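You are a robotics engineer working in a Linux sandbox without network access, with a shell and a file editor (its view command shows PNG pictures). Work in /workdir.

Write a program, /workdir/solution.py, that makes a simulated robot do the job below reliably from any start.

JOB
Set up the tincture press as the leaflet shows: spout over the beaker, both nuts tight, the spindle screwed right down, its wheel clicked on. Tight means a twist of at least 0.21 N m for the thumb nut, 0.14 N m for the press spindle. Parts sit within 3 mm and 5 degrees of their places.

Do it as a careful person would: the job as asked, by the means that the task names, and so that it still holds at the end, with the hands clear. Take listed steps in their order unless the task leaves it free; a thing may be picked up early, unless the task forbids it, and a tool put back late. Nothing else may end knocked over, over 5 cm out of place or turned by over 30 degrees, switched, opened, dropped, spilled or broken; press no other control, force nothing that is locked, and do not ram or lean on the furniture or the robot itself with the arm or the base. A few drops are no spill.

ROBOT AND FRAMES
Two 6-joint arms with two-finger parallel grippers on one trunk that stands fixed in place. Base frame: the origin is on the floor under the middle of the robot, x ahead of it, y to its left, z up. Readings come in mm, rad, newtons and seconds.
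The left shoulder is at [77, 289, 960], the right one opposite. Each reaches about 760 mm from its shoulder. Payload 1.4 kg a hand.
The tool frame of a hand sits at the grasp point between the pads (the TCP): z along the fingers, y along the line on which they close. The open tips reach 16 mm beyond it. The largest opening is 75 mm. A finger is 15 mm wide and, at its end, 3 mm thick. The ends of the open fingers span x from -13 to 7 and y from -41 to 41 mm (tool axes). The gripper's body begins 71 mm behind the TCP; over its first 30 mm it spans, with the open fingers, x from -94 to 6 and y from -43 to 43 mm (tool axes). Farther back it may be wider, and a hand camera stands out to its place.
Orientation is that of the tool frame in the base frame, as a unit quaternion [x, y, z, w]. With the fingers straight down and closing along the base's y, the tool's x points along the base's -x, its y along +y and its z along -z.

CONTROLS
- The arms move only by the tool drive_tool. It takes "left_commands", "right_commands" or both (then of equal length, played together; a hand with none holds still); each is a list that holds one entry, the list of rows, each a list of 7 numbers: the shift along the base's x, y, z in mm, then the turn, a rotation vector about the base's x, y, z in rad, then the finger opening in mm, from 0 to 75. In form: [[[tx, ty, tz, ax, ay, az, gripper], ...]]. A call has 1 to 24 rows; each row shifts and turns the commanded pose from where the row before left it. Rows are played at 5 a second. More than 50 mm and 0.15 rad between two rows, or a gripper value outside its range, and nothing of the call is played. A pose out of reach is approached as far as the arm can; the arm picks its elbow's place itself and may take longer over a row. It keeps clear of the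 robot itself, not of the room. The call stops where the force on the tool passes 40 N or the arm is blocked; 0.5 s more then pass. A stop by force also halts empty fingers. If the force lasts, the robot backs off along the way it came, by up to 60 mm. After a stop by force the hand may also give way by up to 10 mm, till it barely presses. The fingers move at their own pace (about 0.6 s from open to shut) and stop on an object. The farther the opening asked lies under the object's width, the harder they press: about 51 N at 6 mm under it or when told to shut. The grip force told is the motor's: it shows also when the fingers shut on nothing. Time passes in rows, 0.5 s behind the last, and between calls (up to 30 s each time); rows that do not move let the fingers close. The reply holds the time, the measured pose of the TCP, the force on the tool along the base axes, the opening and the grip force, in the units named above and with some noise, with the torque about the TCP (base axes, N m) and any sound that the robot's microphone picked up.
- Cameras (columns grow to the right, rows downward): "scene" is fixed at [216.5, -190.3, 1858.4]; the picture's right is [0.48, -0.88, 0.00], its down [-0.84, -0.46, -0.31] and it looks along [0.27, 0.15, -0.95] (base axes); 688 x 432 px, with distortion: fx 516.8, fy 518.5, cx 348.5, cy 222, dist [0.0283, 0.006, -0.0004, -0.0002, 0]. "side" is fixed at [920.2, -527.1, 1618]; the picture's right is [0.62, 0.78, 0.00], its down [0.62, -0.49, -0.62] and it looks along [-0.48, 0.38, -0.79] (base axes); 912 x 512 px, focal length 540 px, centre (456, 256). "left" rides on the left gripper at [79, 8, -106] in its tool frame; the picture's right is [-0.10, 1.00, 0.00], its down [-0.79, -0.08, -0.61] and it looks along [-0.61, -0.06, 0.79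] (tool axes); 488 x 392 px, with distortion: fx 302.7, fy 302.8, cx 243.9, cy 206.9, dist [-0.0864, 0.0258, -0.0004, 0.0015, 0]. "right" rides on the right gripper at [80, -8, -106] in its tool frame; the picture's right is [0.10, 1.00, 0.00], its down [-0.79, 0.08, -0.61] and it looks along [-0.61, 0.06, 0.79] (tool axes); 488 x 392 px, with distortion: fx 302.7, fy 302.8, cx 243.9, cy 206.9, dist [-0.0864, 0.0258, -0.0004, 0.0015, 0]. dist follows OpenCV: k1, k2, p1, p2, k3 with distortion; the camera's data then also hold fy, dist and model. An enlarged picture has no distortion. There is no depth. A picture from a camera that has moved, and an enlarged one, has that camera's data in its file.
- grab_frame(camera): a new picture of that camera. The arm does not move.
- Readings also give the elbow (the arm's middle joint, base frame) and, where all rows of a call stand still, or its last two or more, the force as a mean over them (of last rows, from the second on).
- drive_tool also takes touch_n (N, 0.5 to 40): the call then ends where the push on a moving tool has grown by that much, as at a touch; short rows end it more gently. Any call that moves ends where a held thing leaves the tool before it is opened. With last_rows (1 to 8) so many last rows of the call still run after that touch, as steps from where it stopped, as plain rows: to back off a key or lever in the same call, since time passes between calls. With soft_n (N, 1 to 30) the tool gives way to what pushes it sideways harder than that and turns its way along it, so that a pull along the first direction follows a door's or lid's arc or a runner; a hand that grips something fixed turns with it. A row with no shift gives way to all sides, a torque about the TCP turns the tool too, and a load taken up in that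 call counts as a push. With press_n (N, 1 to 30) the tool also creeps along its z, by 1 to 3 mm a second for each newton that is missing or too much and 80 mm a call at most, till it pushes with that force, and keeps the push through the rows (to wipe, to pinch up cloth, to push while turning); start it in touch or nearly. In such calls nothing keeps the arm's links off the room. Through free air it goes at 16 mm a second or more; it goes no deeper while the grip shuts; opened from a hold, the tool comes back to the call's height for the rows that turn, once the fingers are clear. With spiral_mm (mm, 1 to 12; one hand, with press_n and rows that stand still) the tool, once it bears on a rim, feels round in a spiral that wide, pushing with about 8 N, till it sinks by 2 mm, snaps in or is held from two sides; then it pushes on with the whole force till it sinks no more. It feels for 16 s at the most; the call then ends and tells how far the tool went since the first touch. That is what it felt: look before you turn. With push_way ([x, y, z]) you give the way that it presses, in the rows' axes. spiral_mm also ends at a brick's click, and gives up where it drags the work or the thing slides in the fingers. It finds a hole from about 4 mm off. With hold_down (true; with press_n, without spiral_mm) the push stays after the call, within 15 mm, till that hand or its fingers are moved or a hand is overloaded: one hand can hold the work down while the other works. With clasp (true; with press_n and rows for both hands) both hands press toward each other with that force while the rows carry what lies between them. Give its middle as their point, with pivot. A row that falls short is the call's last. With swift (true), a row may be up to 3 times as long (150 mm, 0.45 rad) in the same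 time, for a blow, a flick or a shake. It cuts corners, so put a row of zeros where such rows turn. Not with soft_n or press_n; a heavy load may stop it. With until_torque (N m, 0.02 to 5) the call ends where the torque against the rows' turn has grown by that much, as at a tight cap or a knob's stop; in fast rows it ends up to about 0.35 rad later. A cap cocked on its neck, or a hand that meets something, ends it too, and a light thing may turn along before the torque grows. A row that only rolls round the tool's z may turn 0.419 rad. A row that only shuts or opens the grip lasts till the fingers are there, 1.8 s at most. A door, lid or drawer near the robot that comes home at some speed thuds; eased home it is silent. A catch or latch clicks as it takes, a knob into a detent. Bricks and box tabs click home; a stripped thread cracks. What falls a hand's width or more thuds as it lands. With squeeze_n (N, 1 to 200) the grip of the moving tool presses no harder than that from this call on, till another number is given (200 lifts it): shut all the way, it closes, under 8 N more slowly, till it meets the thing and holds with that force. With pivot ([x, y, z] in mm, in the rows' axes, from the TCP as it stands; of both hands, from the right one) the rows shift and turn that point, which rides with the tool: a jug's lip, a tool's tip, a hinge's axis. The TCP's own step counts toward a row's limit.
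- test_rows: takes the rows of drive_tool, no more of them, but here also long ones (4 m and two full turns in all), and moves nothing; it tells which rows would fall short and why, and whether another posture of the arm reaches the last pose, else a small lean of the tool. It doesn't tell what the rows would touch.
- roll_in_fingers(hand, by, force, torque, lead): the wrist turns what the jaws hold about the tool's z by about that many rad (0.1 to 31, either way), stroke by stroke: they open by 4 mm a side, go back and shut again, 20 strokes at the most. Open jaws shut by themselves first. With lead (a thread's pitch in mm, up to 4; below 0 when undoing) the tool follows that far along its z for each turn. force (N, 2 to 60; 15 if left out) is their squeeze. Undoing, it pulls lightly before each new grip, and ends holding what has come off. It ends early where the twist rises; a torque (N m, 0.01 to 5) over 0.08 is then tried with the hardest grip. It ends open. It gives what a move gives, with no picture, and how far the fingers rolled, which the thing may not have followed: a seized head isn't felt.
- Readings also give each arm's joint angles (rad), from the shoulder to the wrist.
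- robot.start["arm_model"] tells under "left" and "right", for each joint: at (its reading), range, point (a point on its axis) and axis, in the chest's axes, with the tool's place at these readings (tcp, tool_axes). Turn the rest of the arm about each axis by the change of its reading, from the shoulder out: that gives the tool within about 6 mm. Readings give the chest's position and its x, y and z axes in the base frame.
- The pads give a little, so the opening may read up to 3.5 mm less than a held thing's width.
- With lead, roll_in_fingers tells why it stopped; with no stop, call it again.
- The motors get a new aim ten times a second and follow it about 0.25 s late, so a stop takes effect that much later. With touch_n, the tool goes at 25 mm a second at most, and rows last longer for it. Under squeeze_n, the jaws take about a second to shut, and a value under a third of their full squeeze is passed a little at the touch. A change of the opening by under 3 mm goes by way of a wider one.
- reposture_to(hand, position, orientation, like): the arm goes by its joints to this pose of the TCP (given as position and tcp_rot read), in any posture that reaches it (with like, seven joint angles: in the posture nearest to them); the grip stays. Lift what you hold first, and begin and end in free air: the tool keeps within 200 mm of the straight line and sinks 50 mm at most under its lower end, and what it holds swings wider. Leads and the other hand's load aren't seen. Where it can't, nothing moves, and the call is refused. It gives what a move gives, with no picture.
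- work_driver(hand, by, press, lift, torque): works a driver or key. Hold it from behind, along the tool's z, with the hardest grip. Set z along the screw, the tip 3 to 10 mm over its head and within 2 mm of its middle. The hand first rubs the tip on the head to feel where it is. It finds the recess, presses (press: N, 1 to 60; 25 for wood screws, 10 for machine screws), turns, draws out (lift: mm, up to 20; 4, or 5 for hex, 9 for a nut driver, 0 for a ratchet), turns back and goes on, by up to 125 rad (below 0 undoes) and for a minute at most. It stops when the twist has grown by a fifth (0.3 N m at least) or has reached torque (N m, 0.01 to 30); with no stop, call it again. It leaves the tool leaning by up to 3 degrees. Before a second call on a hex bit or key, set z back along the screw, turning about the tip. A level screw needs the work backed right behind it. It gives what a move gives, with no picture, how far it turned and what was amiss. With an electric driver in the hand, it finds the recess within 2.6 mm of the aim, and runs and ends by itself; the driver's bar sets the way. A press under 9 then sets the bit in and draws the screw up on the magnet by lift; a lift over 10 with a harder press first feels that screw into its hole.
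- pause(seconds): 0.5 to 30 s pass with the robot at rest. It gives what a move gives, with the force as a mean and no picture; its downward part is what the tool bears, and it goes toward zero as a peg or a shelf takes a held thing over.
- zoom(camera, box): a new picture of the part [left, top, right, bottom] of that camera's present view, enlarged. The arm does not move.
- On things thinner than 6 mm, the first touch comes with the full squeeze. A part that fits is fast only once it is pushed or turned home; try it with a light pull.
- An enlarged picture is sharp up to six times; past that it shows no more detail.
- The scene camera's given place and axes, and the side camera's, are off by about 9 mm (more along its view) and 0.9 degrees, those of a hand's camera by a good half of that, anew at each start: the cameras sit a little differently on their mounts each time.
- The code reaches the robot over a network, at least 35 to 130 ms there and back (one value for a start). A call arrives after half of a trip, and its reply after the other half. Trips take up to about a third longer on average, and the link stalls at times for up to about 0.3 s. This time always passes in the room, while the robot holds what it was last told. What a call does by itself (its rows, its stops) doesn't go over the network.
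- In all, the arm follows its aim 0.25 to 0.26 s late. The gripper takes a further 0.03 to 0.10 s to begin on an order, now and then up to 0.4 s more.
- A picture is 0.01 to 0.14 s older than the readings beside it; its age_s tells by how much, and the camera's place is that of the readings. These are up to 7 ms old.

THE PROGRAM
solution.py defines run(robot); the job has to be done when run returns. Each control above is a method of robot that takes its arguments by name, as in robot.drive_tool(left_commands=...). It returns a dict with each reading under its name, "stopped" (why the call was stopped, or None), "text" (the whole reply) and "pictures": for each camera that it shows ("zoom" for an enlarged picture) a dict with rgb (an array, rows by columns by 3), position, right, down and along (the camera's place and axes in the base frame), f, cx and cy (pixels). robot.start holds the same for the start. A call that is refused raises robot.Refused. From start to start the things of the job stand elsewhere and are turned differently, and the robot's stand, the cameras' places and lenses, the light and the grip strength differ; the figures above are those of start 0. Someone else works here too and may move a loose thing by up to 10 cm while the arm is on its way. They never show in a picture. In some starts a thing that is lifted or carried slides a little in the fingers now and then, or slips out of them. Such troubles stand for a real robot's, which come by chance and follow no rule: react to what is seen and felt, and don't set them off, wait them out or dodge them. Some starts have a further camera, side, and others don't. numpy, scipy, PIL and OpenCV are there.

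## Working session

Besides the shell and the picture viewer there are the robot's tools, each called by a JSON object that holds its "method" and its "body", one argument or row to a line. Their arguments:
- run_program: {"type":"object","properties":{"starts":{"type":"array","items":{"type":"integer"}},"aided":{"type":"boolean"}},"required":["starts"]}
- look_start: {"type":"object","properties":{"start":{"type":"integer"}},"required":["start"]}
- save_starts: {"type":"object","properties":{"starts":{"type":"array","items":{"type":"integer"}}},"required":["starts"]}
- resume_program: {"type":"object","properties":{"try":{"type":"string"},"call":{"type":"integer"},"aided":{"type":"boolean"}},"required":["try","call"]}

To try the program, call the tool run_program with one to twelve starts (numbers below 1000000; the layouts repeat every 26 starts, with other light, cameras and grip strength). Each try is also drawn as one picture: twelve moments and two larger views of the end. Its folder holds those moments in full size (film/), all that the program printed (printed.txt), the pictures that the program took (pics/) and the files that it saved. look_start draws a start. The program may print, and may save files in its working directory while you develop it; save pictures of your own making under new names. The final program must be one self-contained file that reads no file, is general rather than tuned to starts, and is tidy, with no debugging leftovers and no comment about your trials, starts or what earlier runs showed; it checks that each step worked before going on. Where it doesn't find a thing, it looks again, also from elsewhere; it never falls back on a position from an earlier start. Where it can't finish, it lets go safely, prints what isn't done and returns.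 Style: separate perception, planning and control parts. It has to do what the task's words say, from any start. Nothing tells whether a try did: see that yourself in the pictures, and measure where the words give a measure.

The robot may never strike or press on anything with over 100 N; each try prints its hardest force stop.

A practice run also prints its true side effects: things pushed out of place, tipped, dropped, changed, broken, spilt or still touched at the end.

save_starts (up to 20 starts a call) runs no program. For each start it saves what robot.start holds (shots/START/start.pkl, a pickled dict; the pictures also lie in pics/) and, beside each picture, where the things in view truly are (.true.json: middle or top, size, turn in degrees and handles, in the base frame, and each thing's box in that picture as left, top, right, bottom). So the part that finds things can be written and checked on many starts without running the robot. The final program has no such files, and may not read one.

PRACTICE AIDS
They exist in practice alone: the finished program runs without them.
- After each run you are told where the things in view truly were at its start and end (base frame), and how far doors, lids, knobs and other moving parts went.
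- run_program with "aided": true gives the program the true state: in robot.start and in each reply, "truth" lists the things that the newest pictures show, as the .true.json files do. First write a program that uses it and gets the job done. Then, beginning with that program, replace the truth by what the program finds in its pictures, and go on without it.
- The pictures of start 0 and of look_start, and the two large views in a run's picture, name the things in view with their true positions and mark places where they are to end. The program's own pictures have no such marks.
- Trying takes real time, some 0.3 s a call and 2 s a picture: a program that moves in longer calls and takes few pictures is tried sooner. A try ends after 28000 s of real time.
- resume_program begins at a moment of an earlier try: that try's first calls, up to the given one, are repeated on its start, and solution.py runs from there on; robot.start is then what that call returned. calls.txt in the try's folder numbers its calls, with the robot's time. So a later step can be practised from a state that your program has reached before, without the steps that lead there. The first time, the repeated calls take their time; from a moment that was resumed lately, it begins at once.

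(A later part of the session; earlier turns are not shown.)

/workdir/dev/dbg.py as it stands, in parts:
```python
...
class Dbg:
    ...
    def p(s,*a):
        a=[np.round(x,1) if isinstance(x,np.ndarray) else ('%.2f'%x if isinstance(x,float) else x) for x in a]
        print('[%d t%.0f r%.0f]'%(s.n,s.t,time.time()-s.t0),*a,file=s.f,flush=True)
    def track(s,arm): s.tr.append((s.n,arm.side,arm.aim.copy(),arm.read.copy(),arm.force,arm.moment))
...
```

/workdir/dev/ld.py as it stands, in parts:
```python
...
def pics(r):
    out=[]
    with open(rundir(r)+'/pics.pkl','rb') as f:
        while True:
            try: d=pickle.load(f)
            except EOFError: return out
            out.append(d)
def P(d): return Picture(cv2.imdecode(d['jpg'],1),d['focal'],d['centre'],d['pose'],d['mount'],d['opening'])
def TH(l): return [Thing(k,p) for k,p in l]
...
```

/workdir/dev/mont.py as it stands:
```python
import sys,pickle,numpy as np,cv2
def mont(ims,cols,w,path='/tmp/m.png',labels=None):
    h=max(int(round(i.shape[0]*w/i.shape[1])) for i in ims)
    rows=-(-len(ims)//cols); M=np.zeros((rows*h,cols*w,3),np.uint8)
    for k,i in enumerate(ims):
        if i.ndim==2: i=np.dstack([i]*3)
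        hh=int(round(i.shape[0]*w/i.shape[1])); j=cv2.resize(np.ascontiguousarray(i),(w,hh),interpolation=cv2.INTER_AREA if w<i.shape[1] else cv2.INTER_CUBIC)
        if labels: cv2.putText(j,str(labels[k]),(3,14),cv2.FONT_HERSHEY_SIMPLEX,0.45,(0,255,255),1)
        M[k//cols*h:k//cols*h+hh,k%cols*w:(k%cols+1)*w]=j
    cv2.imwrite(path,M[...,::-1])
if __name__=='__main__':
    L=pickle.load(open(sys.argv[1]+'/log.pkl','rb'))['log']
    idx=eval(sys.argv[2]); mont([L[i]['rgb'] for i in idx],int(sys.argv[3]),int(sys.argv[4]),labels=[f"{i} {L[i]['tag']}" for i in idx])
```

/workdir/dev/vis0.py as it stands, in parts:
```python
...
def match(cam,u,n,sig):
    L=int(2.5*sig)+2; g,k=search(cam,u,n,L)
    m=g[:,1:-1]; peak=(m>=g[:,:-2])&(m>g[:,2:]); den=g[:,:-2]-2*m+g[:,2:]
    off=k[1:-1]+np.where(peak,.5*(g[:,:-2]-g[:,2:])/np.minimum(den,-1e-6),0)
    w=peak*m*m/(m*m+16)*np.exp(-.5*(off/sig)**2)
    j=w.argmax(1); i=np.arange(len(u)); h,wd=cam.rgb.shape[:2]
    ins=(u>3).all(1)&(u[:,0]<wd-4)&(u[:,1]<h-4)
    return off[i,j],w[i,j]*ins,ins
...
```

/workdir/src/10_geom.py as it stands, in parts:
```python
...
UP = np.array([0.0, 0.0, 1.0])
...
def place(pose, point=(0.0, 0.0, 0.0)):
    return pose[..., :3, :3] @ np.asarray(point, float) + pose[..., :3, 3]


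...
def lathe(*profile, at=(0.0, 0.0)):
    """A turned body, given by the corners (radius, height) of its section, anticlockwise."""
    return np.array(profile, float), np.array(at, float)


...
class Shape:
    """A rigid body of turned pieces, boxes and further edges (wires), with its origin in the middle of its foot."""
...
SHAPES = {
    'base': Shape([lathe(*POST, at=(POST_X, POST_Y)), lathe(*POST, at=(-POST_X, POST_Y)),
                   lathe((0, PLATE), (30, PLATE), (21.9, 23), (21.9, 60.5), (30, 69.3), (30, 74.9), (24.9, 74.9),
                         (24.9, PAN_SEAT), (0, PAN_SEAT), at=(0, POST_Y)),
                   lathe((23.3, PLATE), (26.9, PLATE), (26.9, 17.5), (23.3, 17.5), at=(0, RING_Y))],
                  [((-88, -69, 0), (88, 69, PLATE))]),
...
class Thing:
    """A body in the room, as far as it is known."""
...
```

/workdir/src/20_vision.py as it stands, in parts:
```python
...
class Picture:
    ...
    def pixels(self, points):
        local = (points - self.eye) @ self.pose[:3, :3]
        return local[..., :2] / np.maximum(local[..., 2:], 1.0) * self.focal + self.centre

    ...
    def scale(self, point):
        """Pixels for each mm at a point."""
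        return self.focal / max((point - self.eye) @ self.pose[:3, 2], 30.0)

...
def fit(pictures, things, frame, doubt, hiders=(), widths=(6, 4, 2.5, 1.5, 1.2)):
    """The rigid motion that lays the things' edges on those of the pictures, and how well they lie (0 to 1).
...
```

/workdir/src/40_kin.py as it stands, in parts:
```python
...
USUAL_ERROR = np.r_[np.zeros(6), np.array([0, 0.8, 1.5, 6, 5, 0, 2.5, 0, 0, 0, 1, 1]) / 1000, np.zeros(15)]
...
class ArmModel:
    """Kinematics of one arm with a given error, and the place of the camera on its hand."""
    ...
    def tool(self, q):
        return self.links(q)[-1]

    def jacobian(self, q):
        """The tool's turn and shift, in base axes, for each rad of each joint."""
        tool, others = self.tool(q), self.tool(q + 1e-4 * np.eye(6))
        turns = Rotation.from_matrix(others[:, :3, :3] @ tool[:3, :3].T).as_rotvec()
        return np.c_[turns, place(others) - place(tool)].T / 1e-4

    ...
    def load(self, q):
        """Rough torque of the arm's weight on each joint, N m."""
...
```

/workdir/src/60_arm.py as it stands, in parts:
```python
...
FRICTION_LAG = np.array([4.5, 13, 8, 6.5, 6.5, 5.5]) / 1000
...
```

{"method": "run_program", "body": {
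  "starts": [2],
  "aided": true
}}

```text
start 2: the program ran to its end; ended at 93 s after 76 calls; force stops 0; side effects: none; picture: runs/027_start2/film.png
truly, at the start (base frame, mm): press base middle [484.0, -89.0, 834.0], turned -85.0 degrees; porcelain beaker middle [405.0, 234.0, 769.0], turned -112.0 degrees; little strainer middle [294.0, 144.0, 755.0], turned -79.0 degrees; drip pan middle [561.0, 331.0, 759.0], turned 13.0 degrees; punched basket middle [469.0, 134.0, 776.0], turned 175.0 degrees; herb pouch middle [640.0, 201.0, 767.0], turned -143.0 degrees; wooden ram middle [308.0, -7.0, 757.0], turned -161.0 degrees; spacer sleeve middle [384.0, -216.0, 769.0], turned 140.0 degrees; spacer sleeve middle [604.0, -198.0, 769.0], turned -104.0 degrees; cross bar middle [519.0, -474.0, 758.0], turned 107.0 degrees; thumb nut middle [478.0, -329.0, 756.0], turned 72.0 degrees; thumb nut middle [424.0, -421.0, 756.0], turned 95.0 degrees; press spindle middle [622.0, -543.0, 773.0], turned 0.0 degrees; hand wheel middle [360.0, -512.0, 760.0], turned 176.0 degrees; screw parts board middle [465.0, -395.0, 756.0], turned -90.0 degrees; basket parts board middle [466.0, 233.0, 752.0], turned -89.0 degrees
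truly, at the end (base frame, mm): press base middle [484.0, -89.0, 834.0], turned -85.0 degrees; porcelain beaker middle [405.0, 234.0, 769.0], turned -112.0 degrees; little strainer middle [294.0, 144.0, 755.0], turned -79.0 degrees; drip pan middle [561.0, 331.0, 759.0], turned 13.0 degrees; punched basket middle [469.0, 134.0, 776.0], turned 175.0 degrees; herb pouch middle [640.0, 201.0, 767.0], turned -143.0 degrees; wooden ram middle [308.0, -7.0, 757.0], turned -161.0 degrees; spacer sleeve middle [384.0, -216.0, 769.0], turned 140.0 degrees; spacer sleeve middle [604.0, -198.0, 769.0], turned -104.0 degrees; cross bar middle [519.0, -474.0, 758.0], turned 107.0 degrees; thumb nut middle [478.0, -329.0, 756.0], turned 72.0 degrees; thumb nut middle [424.0, -421.0, 756.0], turned 95.0 degrees; press spindle middle [622.0, -543.0, 773.0], turned 0.0 degrees; hand wheel middle [360.0, -512.0, 760.0], turned 176.0 degrees; basket parts board middle [466.0, 233.0, 752.0], turned -89.0 degrees; screw parts board middle [465.0, -395.0, 756.0], turned -90.0 degrees
  mid [2.3 1.  0.3 2.8 2.  3.6] half [ 5.6  7.  10.3  9.8  7.4  6. ]
rep  dt 0.8 moved [-0.8  0.1  0.4  0.3 -2.2 -2. ] goal-read [ 0.8 -0.1 -0.4 -0.3  2.2  2. ]
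  mid [-2.   3.1 -1.5  1.2  0.9 -3.9] half [ 3.7  8.6  9.3 10.2  5.6  4.5]
rep  dt 0.8 moved [-0.7 -0.3  1.5 -0.3 -1.5 -0.1] goal-read [ 0.7  0.3 -1.5  0.3  1.5  0.1]
  mid [ 2.5 -2.5  3.  -1.   2.9  1.5] half [3.2 8.5 7.6 9.7 6.1 5.5]

  mid [  0.7  -7.1  10.7 -10.    1.1   0.3] half [ 2.5  7.1 10.7 10.8  5.3  2.2]

rep  dt 0.7 moved [-1.5  0.4 -0.1  0.5 -1.3 -1.9] goal-read [ 1.5 -0.4  0.1 -0.5  1.3  1.9]
  mid [ 1.4  2.  -0.7  2.   0.8  0.4] half [ 3.2  8.6  8.6 10.8  5.3  3.7]
rep  dt 0.7 moved [ 1.1 -8.5  1.9  2.5 -1.4  0.8] goal-read [  8.9 -11.5   8.1   7.5  11.4   9.2]
  mid [-2.3 -1.2  3.5 -0.8 -0.5 -2.9] half [ 2.7  8.5  6.9 11.   4.4  5.3]
rep  dt 0.7 moved [-0.6  0.2 -0.1 -0.2  0.4 -1.1] goal-read [ 0.6 -0.2  0.1  0.2 -0.4  1.1]
29.7
  mid [ 1.5 -1.6  4.4 -0.5  2.3  1.2] half [ 2.4  7.5  7.6 11.2  4.8  4.3]
rep  dt 0.7 moved [-0.9  0.2 -0.1 -0.2 -0.7  0.2] goal-read [ 0.9 -0.2  0.1  0.2  0.7 -0.2]
0.3 0.1
  mid [-1.5  2.1 -0.2  0.4 -2.6 -0.4] half [ 4.4  8.7  7.1 11.7  6.3  4. ]
t: 93.3
left_position: [268.9, 54.3, 977.3]
left_tcp_rot: [0.002, 1.0, -0.001, 0.005]
left_contact_force: [-0.2, 0.2, -0.7]
left_moment: [0.0, -0.01, 0.02]
left_gripper_width: 74.9
left_finger_force: 0.0
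left_joint angles: [0.773, 0.302, 0.0, 1.485, 1.346, 1.576, 0.77]
left_elbow: [131.7, 232.3, 1211.9]
right_position: [318.2, -301.3, 1110.9]
right_tcp_rot: [-0.008, 0.954, 0.005, 0.298]
right_contact_force: [-1.1, -1.9, 0.2]
right_moment: [0.01, -0.11, 0.08]
right_gripper_width: 0.3
right_finger_force: 0.0
right_joint angles: [-0.016, -0.319, 0.0, 1.623, 1.232, 1.548, -0.023]
right_elbow: [-1.6, -298.0, 1210.0]
right joints allow a turn about the tool's z of: [2.269, -2.094]
chest position: [-0.0, 0.1, 960.2]
chest axes: [[1.0, 0.0, 0.0], [0.0, 1.0, 0.0], [0.0, 0.0, 1.0]]
```

```bash
cd /workdir; export OMP_NUM_THREADS=1; cat > dev/wt.py <<'EOF'
import sys,re,glob,pickle,numpy as np
src=''.join(open(f).read() for f in sorted(glob.glob('/workdir/src/*.py'))[:7]); 
class DD:
    def __getattr__(s,k): return lambda *a,**k:None
D=DD(); exec(src)
rows={}
for d in sorted(glob.glob(sys.argv[1])):
    try: tr=pickle.load(open(d+'/track.pkl','rb'))
    except Exception: continue
    spans=[];kind=None;a=None
    for l in open(d+'/log.txt'):
        m=re.match(r'\[(\d+) \S+ \S+\] (\S+)\s*(\S*)',l)
        if not m: continue
        n=int(m[1])
        if m[2]=='take': kind=m[3]; a=None
        elif m[2]=='load' and kind and a is None: a=n
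        elif m[2] in('hover','SETBACK','STOP','down') and a: spans.append((kind,a-2,n-(2 if m[2]!='hover' else 0))); kind=a=None
    prev={}
    for n,side,aim,read,f,mo in tr:
        if side in prev:
            mv=read-prev[side]; way=np.sign(mv)*(abs(mv)>0.02)
            k=[s[0] for s in spans if s[1]<=n<=s[2]]
            model=ArmModel(side,0*USUAL_ERROR); J=model.jacobian(read); tool=model.tool(read)
            r=tool[:3,2]*8-UP*5
            g=-(J[5]+np.cross(J[:3].T,r)[:,2])/1000
            if k: rows.setdefault(k[0],[]).append((g,read+FRICTION_LAG*way-aim,way!=0,d))
        prev[side]=read
KP=np.array([200,200,200,10,10,10.])
for k,v in rows.items():
    g,r,ok=[np.array(x) for x in list(zip(*v))[:3]]; G=(g/KP)[ok]; R=r[ok]; keep=abs(R)<.08
    w=G[keep]@R[keep]/(G[keep]@G[keep]); 
    per=[ (g[ok[:,j],j]@r[ok[:,j],j]/(g[ok[:,j],j]@g[ok[:,j],j])*KP[j]) for j in (1,2,3,4)]
    ds=np.array([x[3] for x in v]); ws=[]
    for d in dict.fromkeys(ds):
        m=(ds==d)[:,None]&ok; ws.append((g/KP)[m]@r[m]/((g/KP)[m]@(g/KP)[m]))
    print('%-9s n%3d w %.2f rms %.1f per joint'%(k,len(v),w,1e3*np.std(R[keep]-w*G[keep])),np.round(per,1),'per run',np.round(ws,1))
EOF
python3 dev/wt.py 'runs/02[56]_start*'
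```

```text
sleeve    n 64 w 0.65 rms 8.5 per joint [ 0.4 -2.8  0.8  0.5] per run [ 0.6  0.5  1.  -0.1  1.1  0.4]
beaker    n 41 w 0.68 rms 11.3 per joint [ 0.8 -5.   1.1  0.2] per run [ 0.2  0.2  0.5  0.3  1.1  1.7 -0. ]
strainer  n 36 w 0.20 rms 7.7 per joint [-0.4  3.   0.   0.9] per run [-0.3  0.2  0.3  0.7  0.4  0.4 -0.2]
pan       n 57 w 0.91 rms 8.7 per joint [1.9 1.4 0.6 1.5] per run [ 1.2  1.9 -0.4  1.2  1.6  1.2  0.2]
basket    n 69 w 2.20 rms 10.0 per joint [2.4 4.3 2.1 2.2] per run [3.  2.  2.4 0.3 1.9 1.8 2.2]
pouch     n 50 w 0.61 rms 11.4 per joint [-2.5  5.1  0.8  0.5] per run [ 1.3 -0.8  1.1  0.5 -1.5 -0.   0.6]
ram       n 34 w 0.52 rms 11.8 per joint [ 0.5 -2.9  0.7  0.4] per run [-0.8  1.   1.9 -0.1 -0.9 -2.1]
bar       n 50 w 1.75 rms 17.3 per joint [5.  8.8 1.2 0.9] per run [0.  3.1 2.6 1.8 0.5 3.4]
nut       n 62 w -0.07 rms 13.3 per joint [ 0.3  1.  -0.5  0.3] per run [ 1.9  2.2 -3.9 -0.8  0.8]
spindle   n 31 w 1.55 rms 7.1 per joint [ 4.2 -1.1  1.4  2. ] per run [1.6 1.8 1.3 1.5]
wheel     n 24 w 0.63 rms 8.8 per joint [0.1 0.2 0.7 0.5] per run [ 0.3  1.8 -0.4  0.6]
```

```bash
cd /workdir; for s in 2 3 6 7; do echo == $s; awk '/take wheel/{f=1} f' runs/026_start$s/log.txt | grep -v settle | grep -v "inspect\|between\|width\|CHECK" | cut -c1-190 | sed -n 3,22p; done
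```

```text
== 2
[878 t1632 r4062] load 0.61 [-2.2  0.6 -3.9  0.2  0.1 -0.3] w 55.00 #256
[878 t1632 r4062] bring 2.43 0.00
[880 t1638 r4073] load 0.57 [ 3.5  8.5  1.9  0.3 -0.1 -0.3] w 55.00 #257
[881 t1638 r4076] press 0.49 drift [-3.1 -1.6 -1.4  0.2  0.2  2. ] ['#258', '#259']
[884 t1642 r4082] hover [ -0.5 -16.2  12.8   0.1   0.2  12.8]
[885 t1644 r4085] entered [ 3.6 14.3 12.7  0.3  0.1  1.8]
[886 t1645 r4088] lowered [ 1.2 -6.3  1.6  0.9  0.   1.6] [ 2.5 -0.1  2.5]
[887 t1645 r4093] load 0.55 [ 3.  -0.4  0.8 -0.   0.  -0. ] w 55.00 #260
[888 t1645 r4104] press 0.50 drift [-5.8 -0.8 -3.   0.4 -0.1  1.9] ['#261', '#262']
[888 t1645 r4104] wheel seen [ 4.2 -4.1  3.7  0.6  0.2  1.6] [ 1.5 -3.2  2.1  0.8 -0.   1.6] [ 2.5 -0.1  2.5] TRUE [421, -135, 968] [955, 980] y171 t1 TRUE [421, -135, 932] [899, 966] y135 t
[889 t1652 r4116] TEXT heard: snap
[889 t1652 r4116] press 10 [ 22.7  -6.9 -18.2   0.1   1.8  -0.1] [ 6.8 -1.4 10.2] TRUE [420, -135, 967] [955, 979] y170 t0 TRUE [421, -135, 932] [899, 966] y134 t0
[890 t1652 r4121] load 0.58 [  0.9 -11.7  -0.2  -0.    0.    0.1] w 55.00 #263
[891 t1652 r4132] press 0.51 drift [-4.1 -0.3  3.7  0.1  1.1  0.8] ['#264', '#265']
[891 t1652 r4132] wheel seen [ 12.4  -4.9 -22.8   0.2   0.7   1. ] [ 11.5  -3.5 -17.7   0.1   1.6  -0.2] [ 6.8 -1.4 10.2] TRUE [420, -135, 967] [955, 979] y170 t0 TRUE [421, -135, 932] [899,
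[892 t1658 r4144] press 15 [ 39.2 -12.  -37.3   0.3   2.   -1.4] [ 6.2 -3.9 14.7] TRUE [420, -135, 967] [955, 979] y168 t0 TRUE [421, -135, 932] [899, 966] y134 t0
[893 t1658 r4148] load 0.60 [  4.  -29.3  -0.   -0.   -0.    0. ] w 55.00 #266
[894 t1658 r4157] press 0.50 drift [-4.5  1.7  4.8  0.2  0.8 -0.2] ['#267', '#268']
[894 t1658 r4157] wheel seen [ 13.   -4.9 -41.9   0.    0.9   0.9] [ 11.6  -1.6 -35.7   0.1   1.6  -1.3] [ 6.2 -3.9 14.7] TRUE [420, -135, 967] [955, 979] y168 t0 TRUE [421, -135, 932] [899,
[895 t1665 r4168] press 20 [ 44.1 -13.1 -54.9   0.3   2.5  -1.9] [ 4.3 -6.7 19.4] TRUE [420, -135, 967] [955, 979] y167 t0 TRUE [421, -135, 932] [899, 966] y134 t0
== 3
[805 t1497 r3939] load 0.56 [ 4.3  1.1  2.5  0.2  0.1 -0. ] w 55.30 #225
[805 t1497 r3939] bring 1.57 0.00
[807 t1503 r3951] load 0.52 [-0.5 -4.5  0.5  0.1 -0.  -0.2] w 55.30 #226
[808 t1503 r3954] press 0.63 drift [ 1.6 -5.4  7.  -2.   0.2  1.3] ['#227', '#228']
[815 t1512 r3974] hover [ -27.8   33.3 -138.7   -1.4    3.7   11.9]
[816 t1514 r3978] entered [ -33.    43.3 -141.9   -1.1    4.4   10.7]
[817 t1516 r3985] STOP drive_tool stopped in row 9 (right hand): it sank and bears again, or is held from two sides; the commanded pose is now the measured one
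[817 t1516 r3986] felt [ -32.7   36.9 -143.     0.5    2.6    0.9] [ 1.3 -0.9  0.3] the right tool went since the first touch: [0.2, -0.1, -0.4] | heard: snap | stopped in row 9 (right hand)
[818 t1516 r3990] load 0.53 [-0.2  3.6  0.7 -0.1  0.   0.1] w 55.30 #229
[819 t1516 r4001] press 0.63 drift [ 3.  -2.3 12.2 -0.8  1.3  1.3] ['#230', '#231']
[819 t1516 r4001] wheel seen [ -30.5   35.5 -148.8   -0.7    1.4    0.9] [ -29.5   38.6 -143.6    0.6    2.5    0.9] [ 1.3 -0.9  0.3] TRUE [399, 30, 967] [953, 980] y165 t2 TRUE [399, 29, 93
[820 t1523 r4014] press 10 [ -48.4   15.3 -144.9    1.3    1.9   -0.1] [3.  1.6 9.9] TRUE [399, 30, 967] [954, 980] y164 t2 TRUE [399, 29, 932] [899, 966] y178 t0
[821 t1523 r4018] load 0.51 [-2.4 32.4  3.6  0.2  0.1 -0.2] w 55.30 #232
[822 t1523 r4029] press 0.62 drift [ 4.1 -2.5 11.8 -0.4  1.2  0.4] ['#233', '#234']
[822 t1523 r4029] wheel seen [ -21.9   27.8 -152.5   -0.6    1.5    0.8] [ -19.7   30.8 -147.7    1.     2.5   -0.1] [3.  1.6 9.9] TRUE [399, 30, 967] [954, 980] y164 t2 TRUE [399, 29, 932] 
[823 t1530 r4041] press 15 [ -38.7    8.3 -146.     1.8    2.4   -1.3] [-1.4 -1.2 14. ] TRUE [399, 30, 967] [954, 979] y164 t1 TRUE [399, 29, 932] [899, 966] y178 t0
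[824 t1530 r4045] load 0.50 [-2.8 34.   5.   0.2  0.1 -0.2] w 55.30 #235
[825 t1530 r4056] press 0.62 drift [ 3.7  0.6 14.5  0.2  1.7 -0.5] ['#236', '#237']
[825 t1530 r4056] wheel seen [  -9.7   17.8 -157.1   -0.7    1.5    0.7] [  -8.1   24.  -149.6    1.5    3.    -1.2] [-1.4 -1.2 14. ] TRUE [399, 30, 967] [954, 979] y164 t1 TRUE [399, 29, 93
[826 t1536 r4068] press 20 [ -29.2    3.1 -150.3    2.2    2.2   -1.6] [-4.7 -4.8 19.4] TRUE [399, 29, 967] [954, 979] y164 t0 TRUE [399, 29, 932] [899, 966] y178 t0
== 6
[815 t1600 r4301] STOP drive_tool stopped in row 13 (right hand): the arm was blocked (forearm on something outside); the commanded pose is now the measured one
[815 t1600 r4301] TROUBLE the right forearm leant on something, up to 14 N | stops so far: 1 | stopped in row 13 (right hand): the arm was blocked (forearm on something outside); the command
[815 t1600 r4301] SETBACK the right arm was stopped: stopped in row 13 (right hand): the arm was blocked (forearm on something outside); the commanded pose is now the measured one
[816 t1600 r4306] load 0.63 [ 1.  -1.6  0.4  0.   0.   0. ] w 55.70 #231
[817 t1604 r4324] TEXT the right forearm leant on something, up to 23 N
[818 t1604 r4327] load 0.63 [-0.3  1.1 -0.4 -0.   0.   0. ] w 55.70 #232
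[819 t1608 r4344] TEXT the right forearm leant on something, up to 36 N | hardest press of base, trunk or arm so far: 36 N
[819 t1608 r4344] down [304.7 -62.  796. ] [ 60.5 106.3 -41.8 -36.5   4.9  44.1]
[820 t1609 r4349] TEXT the right forearm leant on something, up to 36 N | hardest press of base, trunk or arm so far: 36 N
[821 t1610 r4353] TEXT the right forearm leant on something, up to 7 N | hardest press of base, trunk or arm so far: 36 N
[822 t1612 r4356] TEXT the right forearm leant on something, up to 4 N | hardest press of base, trunk or arm so far: 36 N
[823 t1615 r4360] TEXT hardest press of base, trunk or arm so far: 36 N
[824 t1618 r4363] TEXT hardest press of base, trunk or arm so far: 36 N
[824 t1618 r4363] aim right [  8.8 -16.7  18.3 -11.4   6.7   9.3]
[833 t1618 r4383] check wheel 0.53 [-18.2   4.3   0.2]
[833 t1618 r4384] check press 0.60 [ 1.4 -1.1  1.4 -0.2 -0.7  0. ] #233
[833 t1618 r4385] take wheel left cost 7.71 tilt -15.00 open 73.60 back [ 0.  0. 45.]
[834 t1638 r4408] TEXT hardest press of base, trunk or arm so far: 36 N
[835 t1642 r4411] TEXT hardest press of base, trunk or arm so far: 36 N
[835 t1642 r4411] aim left [ 0.  -3.8  6.2 -2.9 -1.7  2.1]
== 7
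[754 t1420 r3622] load 0.64 [ 3.3  0.6 -5.9 -0.2  0.  -0.2] w 55.30 #217
[754 t1420 r3622] bring 1.47 0.00
[756 t1426 r3632] load 0.55 [-1.2 -2.8 -0.4 -0.1 -0.   0. ] w 55.30 #218
[757 t1426 r3635] press 0.63 drift [-1.   4.5  0.1  0.7 -0.1  0.3] ['#219', '#220']
[760 t1430 r3639] hover [ 0.6 -5.3 -9.3 -0.2  0.3 13. ]
[761 t1432 r3642] entered [30.1  0.7 -8.  -0.4  0.4  2.2]
[762 t1432 r3645] lowered [ 1.   1.   2.6 -0.3  0.1  2.1] [4.5 2.3 5.2]
[763 t1432 r3650] load 0.54 [ 0.4  0.3  0.1  0.  -0.  -0. ] w 55.30 #221
[764 t1432 r3658] press 0.61 drift [-0.4  7.5  0.2  0.9 -0.5  0.5] ['#222', '#223']
[764 t1432 r3658] wheel seen [ 0.7 -1.6  2.3 -0.5  0.6  1.8] [ 1.3  1.4  2.4 -0.4  0.1  2.1] [4.5 2.3 5.2] TRUE [404, -92, 968] [956, 980] y85 t0 TRUE [404, -92, 932] [899, 966] y-137 t0
[765 t1439 r3668] TEXT heard: snap
[765 t1439 r3668] press 10 [-28.3  -5.6   3.3   0.1   0.1   0.5] [5.6 1.3 9.9] TRUE [404, -92, 967] [955, 979] y85 t0 TRUE [404, -92, 932] [899, 966] y-137 t0
[766 t1439 r3672] load 0.54 [ 1.1 26.8 -2.2  0.   0.  -0.1] w 55.30 #224
[767 t1439 r3681] press 0.60 drift [ 1.8  8.8  0.1  1.  -0.4 -0.2] ['#225', '#226']
[767 t1439 r3681] wheel seen [-5.3 -2.4  5.  -0.4  0.9  0.9] [-2.5  1.9  5.1 -0.   0.6  0.5] [5.6 1.3 9.9] TRUE [404, -92, 967] [955, 979] y85 t0 TRUE [404, -92, 932] [899, 966] y-137 t0
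[768 t1446 r3691] press 15 [-24.7  -4.    5.2   0.4   0.3  -0.2] [ 3.2  0.3 14.8] TRUE [404, -92, 967] [955, 979] y85 t0 TRUE [404, -92, 932] [899, 966] y-137 t0
[769 t1446 r3696] load 0.53 [ 1.3 25.5 -1.1  0.1 -0.  -0.2] w 55.30 #227
[770 t1446 r3708] press 0.60 drift [ 1.6  8.6  0.9  1.3 -0.2 -0.8] ['#228', '#229']
[770 t1446 r3708] wheel seen [-2.7 -1.   5.  -0.4  0.9  0.9] [-0.1  3.1  5.8  0.2  0.8 -0.1] [ 3.2  0.3 14.8] TRUE [404, -92, 967] [955, 979] y85 t0 TRUE [404, -92, 932] [899, 966] y-137 t0
[771 t1453 r3716] press 20 [-27.5  -2.5   4.    0.4   0.3  -0.8] [-0.5 -1.9 20.4] TRUE [404, -92, 967] [954, 979] y85 t0 TRUE [404, -92, 932] [899, 966] y-137 t0
```

```bash
cd /workdir; cat > dev/pan.py <<'EOF'
import sys,glob,pickle,numpy as np
for d in sorted(glob.glob(sys.argv[1])):
    f=open(d+'/pics.pkl','rb'); last=None; out=[]; b=None
    while True:
        try: p=pickle.load(f)
        except Exception: break
        T={t['name']:t for t in p['truth'] or []}
        b=T.get('press base',b); pan=T.get('drip pan')
        if b and pan and pan['foot_top_z'][0]>800 and np.hypot(*(np.array(pan['centre'])-b['centre'])[:2])<30:
            a=np.radians(b['yaw']); R=np.array([[np.cos(a),np.sin(a)],[-np.sin(a),np.cos(a)]])
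            v=(round((pan['yaw']-b['yaw']+180)%360-180,1),round(pan['tilt']),int(pan['foot_top_z'][0]))
            if last is None or abs(v[0]-last[0])>=1 or v[1:]!=last[1:]: out.append('%d:%s %s'%(p['n'],p['tag'][:4],v)); last=v
    print(d[-10:],' | '.join(out[-14:]))
EOF
python3 dev/pan.py 'runs/026_start*'; grep -h "DONE pan" -B2 runs/026_start*/log.txt | grep placed | cut -c1-150
```

```text
26_start10 
026_start2 208:load (-7.0, 1, 821) | 217:load (-6.0, 2, 809) | 223:pres (-6.0, 0, 810) | 261:load (-7.0, 0, 810) | 272:load (-6.0, 0, 810) | 304:load (-5.0, 0, 810) | 307:load (-6.0, 0, 810) | 319:load (-5.0, 0, 810)
026_start3 172:load (0.0, 1, 824) | 181:load (0.0, 0, 810)
026_start4 155:load (0.0, 1, 823) | 156:pres (0.0, 1, 822) | 163:load (0.0, 2, 809) | 169:pres (0.0, 0, 810)
026_start5 279:load (0.0, 5, 815) | 290:load (0.0, 0, 810) | 341:load (-1.0, 0, 810) | 393:pres (0.0, 0, 810)
026_start6 139:load (-1.0, 1, 824) | 146:load (0.0, 1, 810) | 152:pres (0.0, 0, 810)
026_start7 205:load (0.0, 2, 814) | 213:load (1.0, 0, 810)
026_start9 158:load (-1.0, 1, 822) | 169:load (0.0, 1, 809) | 175:pres (0.0, 0, 810) | 210:load (-1.0, 0, 810) | 242:pres (0.0, 0, 810)
[223 t497 r1227] placed 0.49 [13.8 41.5 23.1 -1.2  0.2  0.1] TRUE [408, -134, 822] [810, 833] y-92 t0 #62
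[187 t371 r1087] placed 0.57 [ 14.3 -20.2  19.2   0.3   0.4  -0.4] TRUE [411, 32, 822] [810, 833] y96 t0 #56
[169 t344 r963] placed 0.47 [-27.3  10.8  -4.2  -0.6  -0.3  -0.2] TRUE [451, -74, 822] [810, 833] y-62 t0 #56
[296 t624 r1493] placed 0.54 [-4.6  3.9  1.4 -0.5 -1.5  0.9] TRUE [451, -134, 822] [810, 833] y-80 t0 #74
[152 t296 r952] placed 0.56 [ 5.1 -4.   4.1  0.4 -0.7  0. ] TRUE [462, 141, 822] [810, 833] y96 t0 #50
[219 t474 r1150] placed 0.59 [ 6.9  3.5 -1.6 -0.8  0.3 -0.7] TRUE [399, -104, 822] [810, 833] y-18 t0 #62
[175 t338 r1003] placed 0.46 [  2.5 -31.3   6.8   0.4  -0.4  -0. ] TRUE [414, -91, 822] [810, 833] y45 t0 #53
```

```bash
cd /workdir; export OMP_NUM_THREADS=1; awk '/take pan/{f=1} /DONE pan/{exit} f' runs/026_start2/log.txt | grep -v settle | cut -c1-170 | tail -32; python3 dev/ld.py 026_start2 "52,53,54,55,58,62" 3 440
```

```text
[197 t458 r1131] take pan left cost 2.32 tilt 12.00 open 19.50 back [ 0.  0. 45.]
[200 t465 r1141] inspect pan 0.55 shift [-2.3  3.5  1.4] at [550.2 342.5 759.6] lean 1.40 TRUE [561, 331, 759] [748, 771] y13 t0 #52
[202 t468 r1146] between 0.56 [ 8.4  3.8 -5.9  0.2 -0.6  0.3]
[203 t470 r1148] width 3.60 1.50
[205 t471 r1152] load 0.42 [16.6  0.5  4.6 -6.3 -1.7 -2.4] w 3.60 #53
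[205 t471 r1152] bring 5.58 0.00
[208 t485 r1186] load 0.45 [28.4  7.   8.2  0.4  0.4 -1.2] w 3.30 #54
[209 t485 r1188] press 0.64 drift [ 2.2 -0.5  5.2 -1.5  2.4  0.6] ['#55', '#56']
[214 t491 r1202] hover [-5.5  7.6  2.8 -0.2 -0.5  8. ]
[215 t492 r1205] entered [-1.6  1.1 -0.8  0.2 -0.4  2. ]
[216 t493 r1207] lowered [ 5.9  5.6 -2.7  0.2 -0.   0.5] [ 1.8 -2.8  3.5]
[217 t493 r1211] load 0.44 [ 3.5 -3.4 -0.   0.2  0.1 -0.3] w 3.30 #57
[218 t493 r1215] press 0.59 drift [-0.1 -0.9  3.2 -0.9  2.1  0.4] ['#58', '#59']
[218 t493 r1215] inserted [ 4.   8.4 -0.1 -0.5  0.4  1. ]
[223 t497 r1227] press 0.55 drift [ 0.  -0.6  1.3 -0.1  0.9  1.3] ['#60', '#61']
[223 t497 r1227] placed 0.49 [13.8 41.5 23.1 -1.2  0.2  0.1] TRUE [408, -134, 822] [810, 833] y-92 t0 #62
```

View /tmp/m.png

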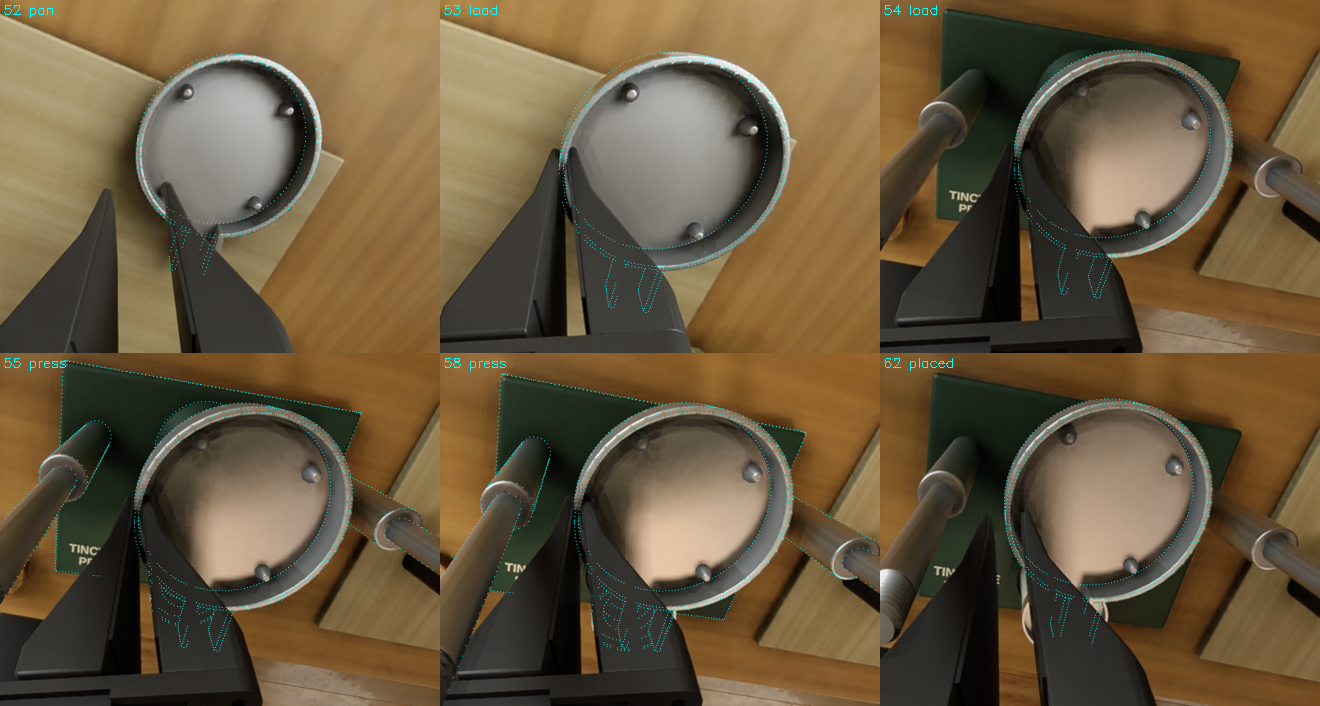

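```bash
cd /workdir; export OMP_NUM_THREADS=1; cat dev/ld.py | head -40; cat > dev/pins.py <<'EOF'
import sys; sys.argv=sys.argv[:1]
exec(open('/workdir/dev/ld.py').read())
S=[]
for s in (3,4,5,6,7,9):
    for d in pics('026_start%d'%s):
        if d['tag'] in('pan','load','placed') and d['things'] and d['things'][0][0]=='pan' : S.append(d)
print(len(S))
ims=[]
for d in S[::3][:8]:
    p=P(d); t=TH(d['things'])[0]
    c=p.pixels(place(t.pose,(0,0,15))); r=int(50*p.scale(t.middle))
    im=cv2.resize(p.rgb,None,fx=3,fy=3,interpolation=cv2.INTER_CUBIC)
    for a in np.radians([45,135,225,315]):
        for z in (10,15,20,25):
            q=p.pixels(place(t.pose,(33*np.cos(a),33*np.sin(a),z))); cv2.circle(im,tuple(((q+.5)*3).astype(int)),2,(255,0,0),-1)
    im=cv2.getRectSubPix(im,(6*r,6*r),tuple(c*3)); ims.append(cv2.resize(im,(400,400)))
while len(ims)<8: ims.append(0*ims[0])
cv2.imwrite('/tmp/m.png',np.vstack([np.hstack(ims[:4]),np.hstack(ims[4:])])[...,::-1])
EOF
python3 dev/pins.py
```

```text
import glob,pickle,sys,os,time,json
sys.path.insert(0,'/workdir/dev')
NODBG=1
exec(''.join(open(f).read() for f in sorted(glob.glob('/workdir/src/*.py'))))
from mont import mont
np.set_printoptions(suppress=True,linewidth=200,precision=2)
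class _N:
    def __getattr__(s,k): return lambda *a,**k:None
D=_N()
def rundir(r):
    return r if os.path.isdir(str(r)) else '/workdir/runs/%s'%r if os.path.isdir('/workdir/runs/%s'%r) else sorted(glob.glob('/workdir/runs/%s*'%r))[-1]
def pics(r):
    out=[]
    with open(rundir(r)+'/pics.pkl','rb') as f:
        while True:
            try: d=pickle.load(f)
            except EOFError: return out
            out.append(d)
def P(d): return Picture(cv2.imdecode(d['jpg'],1),d['focal'],d['centre'],d['pose'],d['mount'],d['opening'])
def TH(l): return [Thing(k,p) for k,p in l]
def overlay(pic,things,hiders=(),k=2,col=(0,255,255),im=None):
    if im is None: im=cv2.resize(pic.rgb,None,fx=k,fy=k,interpolation=cv2.INTER_CUBIC)
    if things:
        u=np.round((pic.pixels(visible_edges(pic,things,hiders,spacing=4)[0])+.5)*k-.5).astype(int)
        for x,y in u: im[max(y-1,0):y+1,max(x-1,0):x+1]=col
    return im
def show(r,idx,cols=3,w=488,raw=False):
    L=pics(r); idx=[i for i in idx if i<len(L)]
    mont([overlay(P(L[i]),[] if raw else TH(L[i]['things']),TH(L[i]['hiders'])) for i in idx],cols,w,labels=['%d %s'%(i,L[i]['tag']) for i in idx])
def ck(r,n):
    st=pickle.load(open(rundir(r)+'/ck_%d.pkl'%n,'rb')); things=TH(st['things']); models={s:ArmModel(s,a[0],a[1]) for s,a in st['arms'].items()}
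    return st,things,[things[i] for i in st['press']],models
if __name__=='__main__':
    a=sys.argv; show(a[1],eval(a[2]),int(a[3]) if len(a)>3 else 3,int(a[4]) if len(a)>4 else 488,len(a)>5)Traceback (most recent call last):
  File "/workdir/dev/pins.py", line 2, in <module>
    exec(open('/workdir/dev/ld.py').read())
    ~~~~^^^^^^^^^^^^^^^^^^^^^^^^^^^^^^^^^^^
  File "<string>", line 34, in <module>
IndexError: list index out of range
```

View /tmp/m.png

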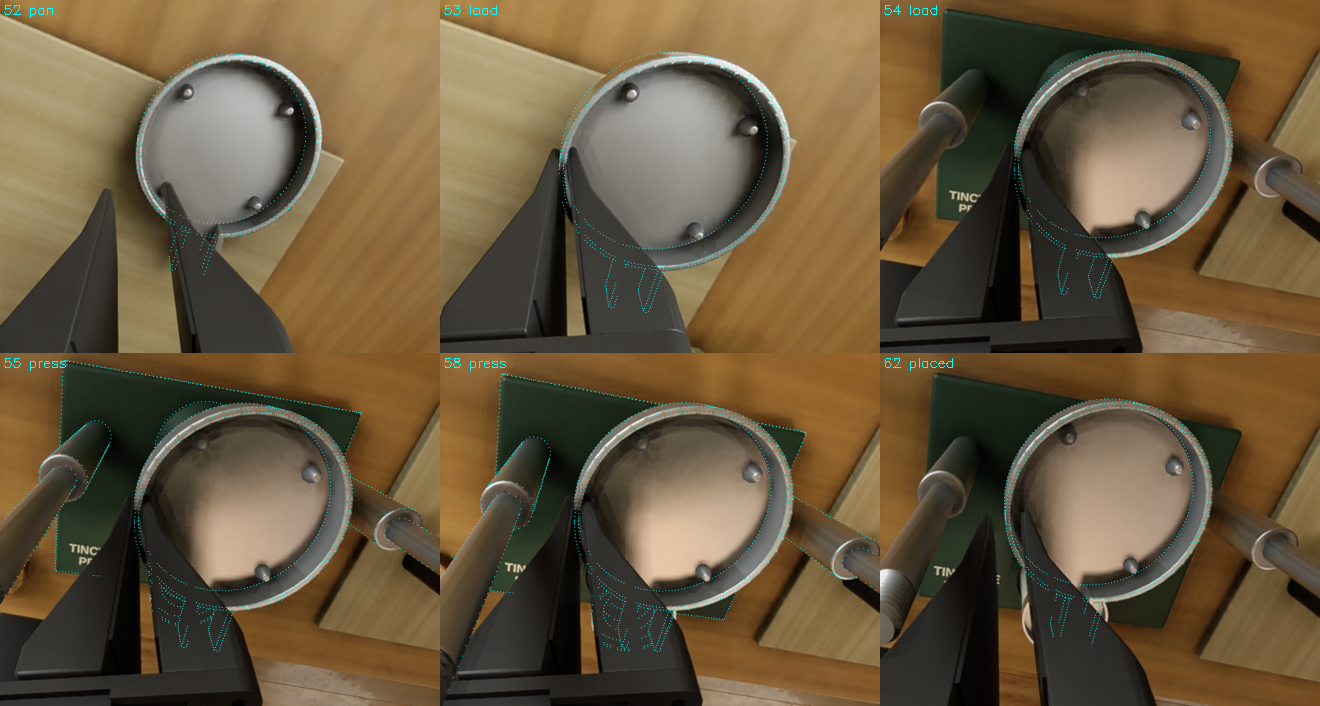

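```bash
cd /workdir; export OMP_NUM_THREADS=1; cat > dev/pins.py <<'EOF'
from ld import *
S=[]
for s in (3,4,5,6,7,9):
    for d in pics('026_start%d'%s):
        if d['tag'] in('pan','load','placed') and d['things'] and d['things'][0][0]=='pan' : S.append((P(d),TH(d['things'])[0]))
print(len(S))
def shape(R,r,z1,z2,rt): return Shape([lathe((0,10),(r,10),(r,z1),(rt,z2),(0,z2),at=R*np.array([np.cos(a),np.sin(a)])) for a in np.radians([45,135,225,315])])
def score(v):
    SHAPES['pins']=shape(*v); t=[]
    for p,pan in S:
        th=Thing('pins',pan.pose)
        t.append(fit([p],[th],pan.pose,(.001,.001,.03,.3,.3,.2),[pan],(2.5,1.5,1.2))[1])
    return np.mean(t)
v=np.array([33,3,16,21,1.]); b=score(v); print(b)
for st in (1.,.5,.25):
    for rep in range(2):
        for k in range(5):
            for sg in (1,-1):
                while True:
                    w=v.copy(); w[k]+=sg*st*(1,.5,1.5,1.5,.5)[k]
                    if w[3]<w[2]+.6 or w[4]<.2 or w[2]<11: break
                    s=score(w)
                    if s<=b: break
                    v,b=w,s
    print(v,b)
EOF
cd dev; time python3 pins.py
```

```text
42
0.18734206232820053
[33.   3.  13.  16.5  1.5] 0.3435006758749691
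[33.5   3.25 13.   17.25  1.5 ] 0.37154854281812877
[33.25  3.12 13.   17.25  1.5 ] 0.3795010181942858
real	1m59.175s
user	1m51.519s
sys	0m0.482s
```

```bash
cd /workdir; for s in 2 3 4 6 7; do grep CHECKPOINT runs/026_start$s/log.txt | sed -n '1p;2p;$p' | tr '\n' ' '; echo; done; grep -h "drag\|STOP" runs/026_start[27]/log.txt | cut -c1-230 | head -20; grep -h -A1 "felt" runs/026_start*/log.txt | grep felt | cut -c1-200 | head -24
```

```text
[62 t145 r690] CHECKPOINT surveyed 62 cpu 161 [88 t208 r771] CHECKPOINT setback 88 cpu 173 [910 t1686 r4260] CHECKPOINT wheel 910 cpu 394 
[59 t130 r702] CHECKPOINT surveyed 59 cpu 160 [97 t225 r820] CHECKPOINT base 97 cpu 186 [841 t1558 r4159] CHECKPOINT wheel 841 cpu 374 
[60 t141 r634] CHECKPOINT surveyed 60 cpu 134 [60 t141 r636] CHECKPOINT base 60 cpu 135 [813 t1531 r3780] CHECKPOINT setback 813 cpu 560 
[61 t143 r686] CHECKPOINT surveyed 61 cpu 154 [61 t143 r686] CHECKPOINT base 61 cpu 154 [873 t1707 r4635] CHECKPOINT wheel 873 cpu 358 
[54 t132 r645] CHECKPOINT surveyed 54 cpu 137 [77 t182 r718] CHECKPOINT setback 77 cpu 148 [786 t1474 r3800] CHECKPOINT wheel 786 cpu 330 
[76 t174 r731] drag left [-121.2  -70.     0. ] from [480.6 -83.4 740. ] -83.87 to [ 397.  -142.7  740. ] -114.82
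[83 t198 r758] dragged [55.6 36.8  7. ] [15.   4.9 -5.5]
[85 t205 r767] STOP drive_tool stopped in row 13 (left hand): the held thing left the tool; the commanded pose is now the measured one
[113 t278 r873] drag right [-52. -30.   0.] from [ 440.1 -107.6  740. ] -113.56 to [ 390.7 -140.4  740. ] -110.61
[118 t292 r889] dragged [-30.8  19.1  -2. ] [ 4.3 13.3 -2.6]
[515 t911 r2164] STOP drive_tool stopped in row 12 (right hand): it sank and bears again, or is held from two sides; the commanded pose is now the measured one
[627 t1149 r2860] STOP drive_tool stopped in row 23 (right hand): the torque grew by the amount asked; the commanded pose is now the measured one
[740 t1390 r3524] STOP drive_tool stopped in row 7 (right hand): the torque grew by the amount asked; the commanded pose is now the measured one
[853 t1602 r3997] STOP drive_tool stopped in row 13 (right hand): the torque grew by the amount asked; the commanded pose is now the measured one
[68 t157 r687] drag right [-220.    0.    0.] from [ 559.4 -118.4  740. ] -88.60 to [ 400.  -117.8  740. ] -39.75
[74 t177 r713] STOP drive_tool stopped in row 16 (right hand): the held thing left the tool; the commanded pose is now the measured one
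[103 t260 r824] drag left [-77.3 -20.7   0. ] from [ 465.6 -119.4  740. ] -31.46 to [ 390.  -130.6  740. ] -39.01
[109 t277 r848] dragged [48.  46.7  3.1] [22.5 -1.2 -6.4]
[111 t283 r858] dragged [-0.9 30.5  2.9] [18.6  2.2 -5.1]
[495 t938 r2277] STOP drive_tool stopped in row 14 (right hand): the torque grew by the amount asked; the commanded pose is now the measured one
[611 t1185 r3029] STOP drive_tool stopped in row 4 (right hand): the torque grew by the amount asked; the commanded pose is now the measured one
[730 t1392 r3558] STOP drive_tool stopped in row 4 (right hand): the torque grew by the amount asked; the commanded pose is now the measured one
[486 t858 r2010] felt [-8.7 20.8 -4.4 -1.5 -1.5  7.8] [-2.  -0.3  5.5] the right tool went since the first touch: [-0.5, -0.9, -77.8] TRUE [416, -69, 879] [849, 908] y-101 t1
[515 t911 r2164] felt [ 58.3  50.1 -10.3   1.6   1.3  15.1] [-0.2  0.8  0.4] the right tool went since the first touch: [1.5, -3.0, -13.3] | stopped in row 12 (right hand): it sank and bears again, or
[787 t1464 r3684] felt [ 12.5 -10.2 -12.4  -1.8   0.7  16. ] [-2.9  0.3  6.6] the right tool went since the first touch: [0.0, -0.3, -1.5] TRUE [421, -135, 948] [915, 982] y132 t0
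[373 t631 r1705] felt [25.  -0.7  6.1  1.4  0.1 -1.3] [1.7 0.3 9.9] the right tool went since the first touch: [0.2, 0.0, -0.7] TRUE [400, 31, 913] [902, 924] y-84 t2
[431 t751 r1970] felt [-3.2 -9.2 19.4 -1.1  2.4  7. ] [-3.3  3.4  7. ] the left tool went since the first touch: [0.1, 0.1, -2.2] TRUE [392, 95, 935] [927, 943] y45 t0
[561 t1024 r2766] felt [-63.5 -26.5  16.    1.9  -1.7   7.1] [-5.6 -3.8  8.9] the right tool went since the first touch: [2.5, 2.6, -2.9] TRUE [406, -36, 935] [927, 943] y172 t0
[697 t1300 r3528] felt [  6.2 -14.2   4.3  -0.1  -0.5  14.8] [-0.8 -0.5 13.5] the right tool went since the first touch: [0.1, 0.2, -1.4] TRUE [399, 29, 948] [915, 982] y180 t0
[817 t1516 r3986] felt [ -32.7   36.9 -143.     0.5    2.6    0.9] [ 1.3 -0.9  0.3] the right tool went since the first touch: [0.2, -0.1, -0.4] | heard: snap | stopped in row 9 (right hand): it sank 
[393 t723 r1714] felt [-16.9  17.4  12.6   0.   -0.9   2.4] [-0.8  0.9  1.3]  TRUE [430, -11, 875] [846, 904] y-122 t1
[673 t1209 r3077] felt [  3.6   6.1  51.5  14.4 -43.1 -77.7] [11.9  9.6  2. ] the right tool went since the first touch: [33.8, 27.4, -75.2] TRUE [474, 24, 862] [853, 871] y5 t3
[486 t971 r2129] felt [ -85.8 -121.5   -6.4    8.6   -7.    84. ] [4.  1.3 9. ] the right tool went since the first touch: [1.3, 0.3, -1.5] TRUE [480, -196, 958] [929, 987] y170 t1
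[297 t536 r1539] felt [ 25.2  11.6 -19.3   0.6  -0.5  62.4] [0.1 0.8 0.1] the left tool went since the first touch: [1.1, -0.2, -23.0] | stopped in row 12 (left hand): it sank and bears again, or is h
[347 t637 r1739] felt [-57.8  27.9 -40.5   0.  -19.3  19.6] [-0.8 -0.4  0.5] the left tool went since the first touch: [0.2, -0.8, -6.0] | stopped in row 12 (left hand): it sank and bears again, or is
[368 t682 r1878] felt [-46.2   8.7 -32.9   0.  -19.3  21.3] [ 0.6 -1.   1.2] the left tool went since the first touch: [-0.1, -1.0, -5.7] | stopped in row 12 (left hand): it sank and bears again, or i
[405 t764 r2165] felt [-23.1 -35.8  -6.7   0.6  -1.8   3.6] [-0.4  0.1  1. ] the left tool went since the first touch: [-0.2, 0.4, -26.0] | stopped in row 12 (left hand): it sank and bears again, or i
[549 t1078 r3103] felt [ 33.2 -37.4 -30.9   0.2   0.7   6.7] [-9.7  4.1 10.3] the left tool went since the first touch: [0.1, 0.2, -1.9] TRUE [457, 73, 935] [927, 943] y-93 t0
```

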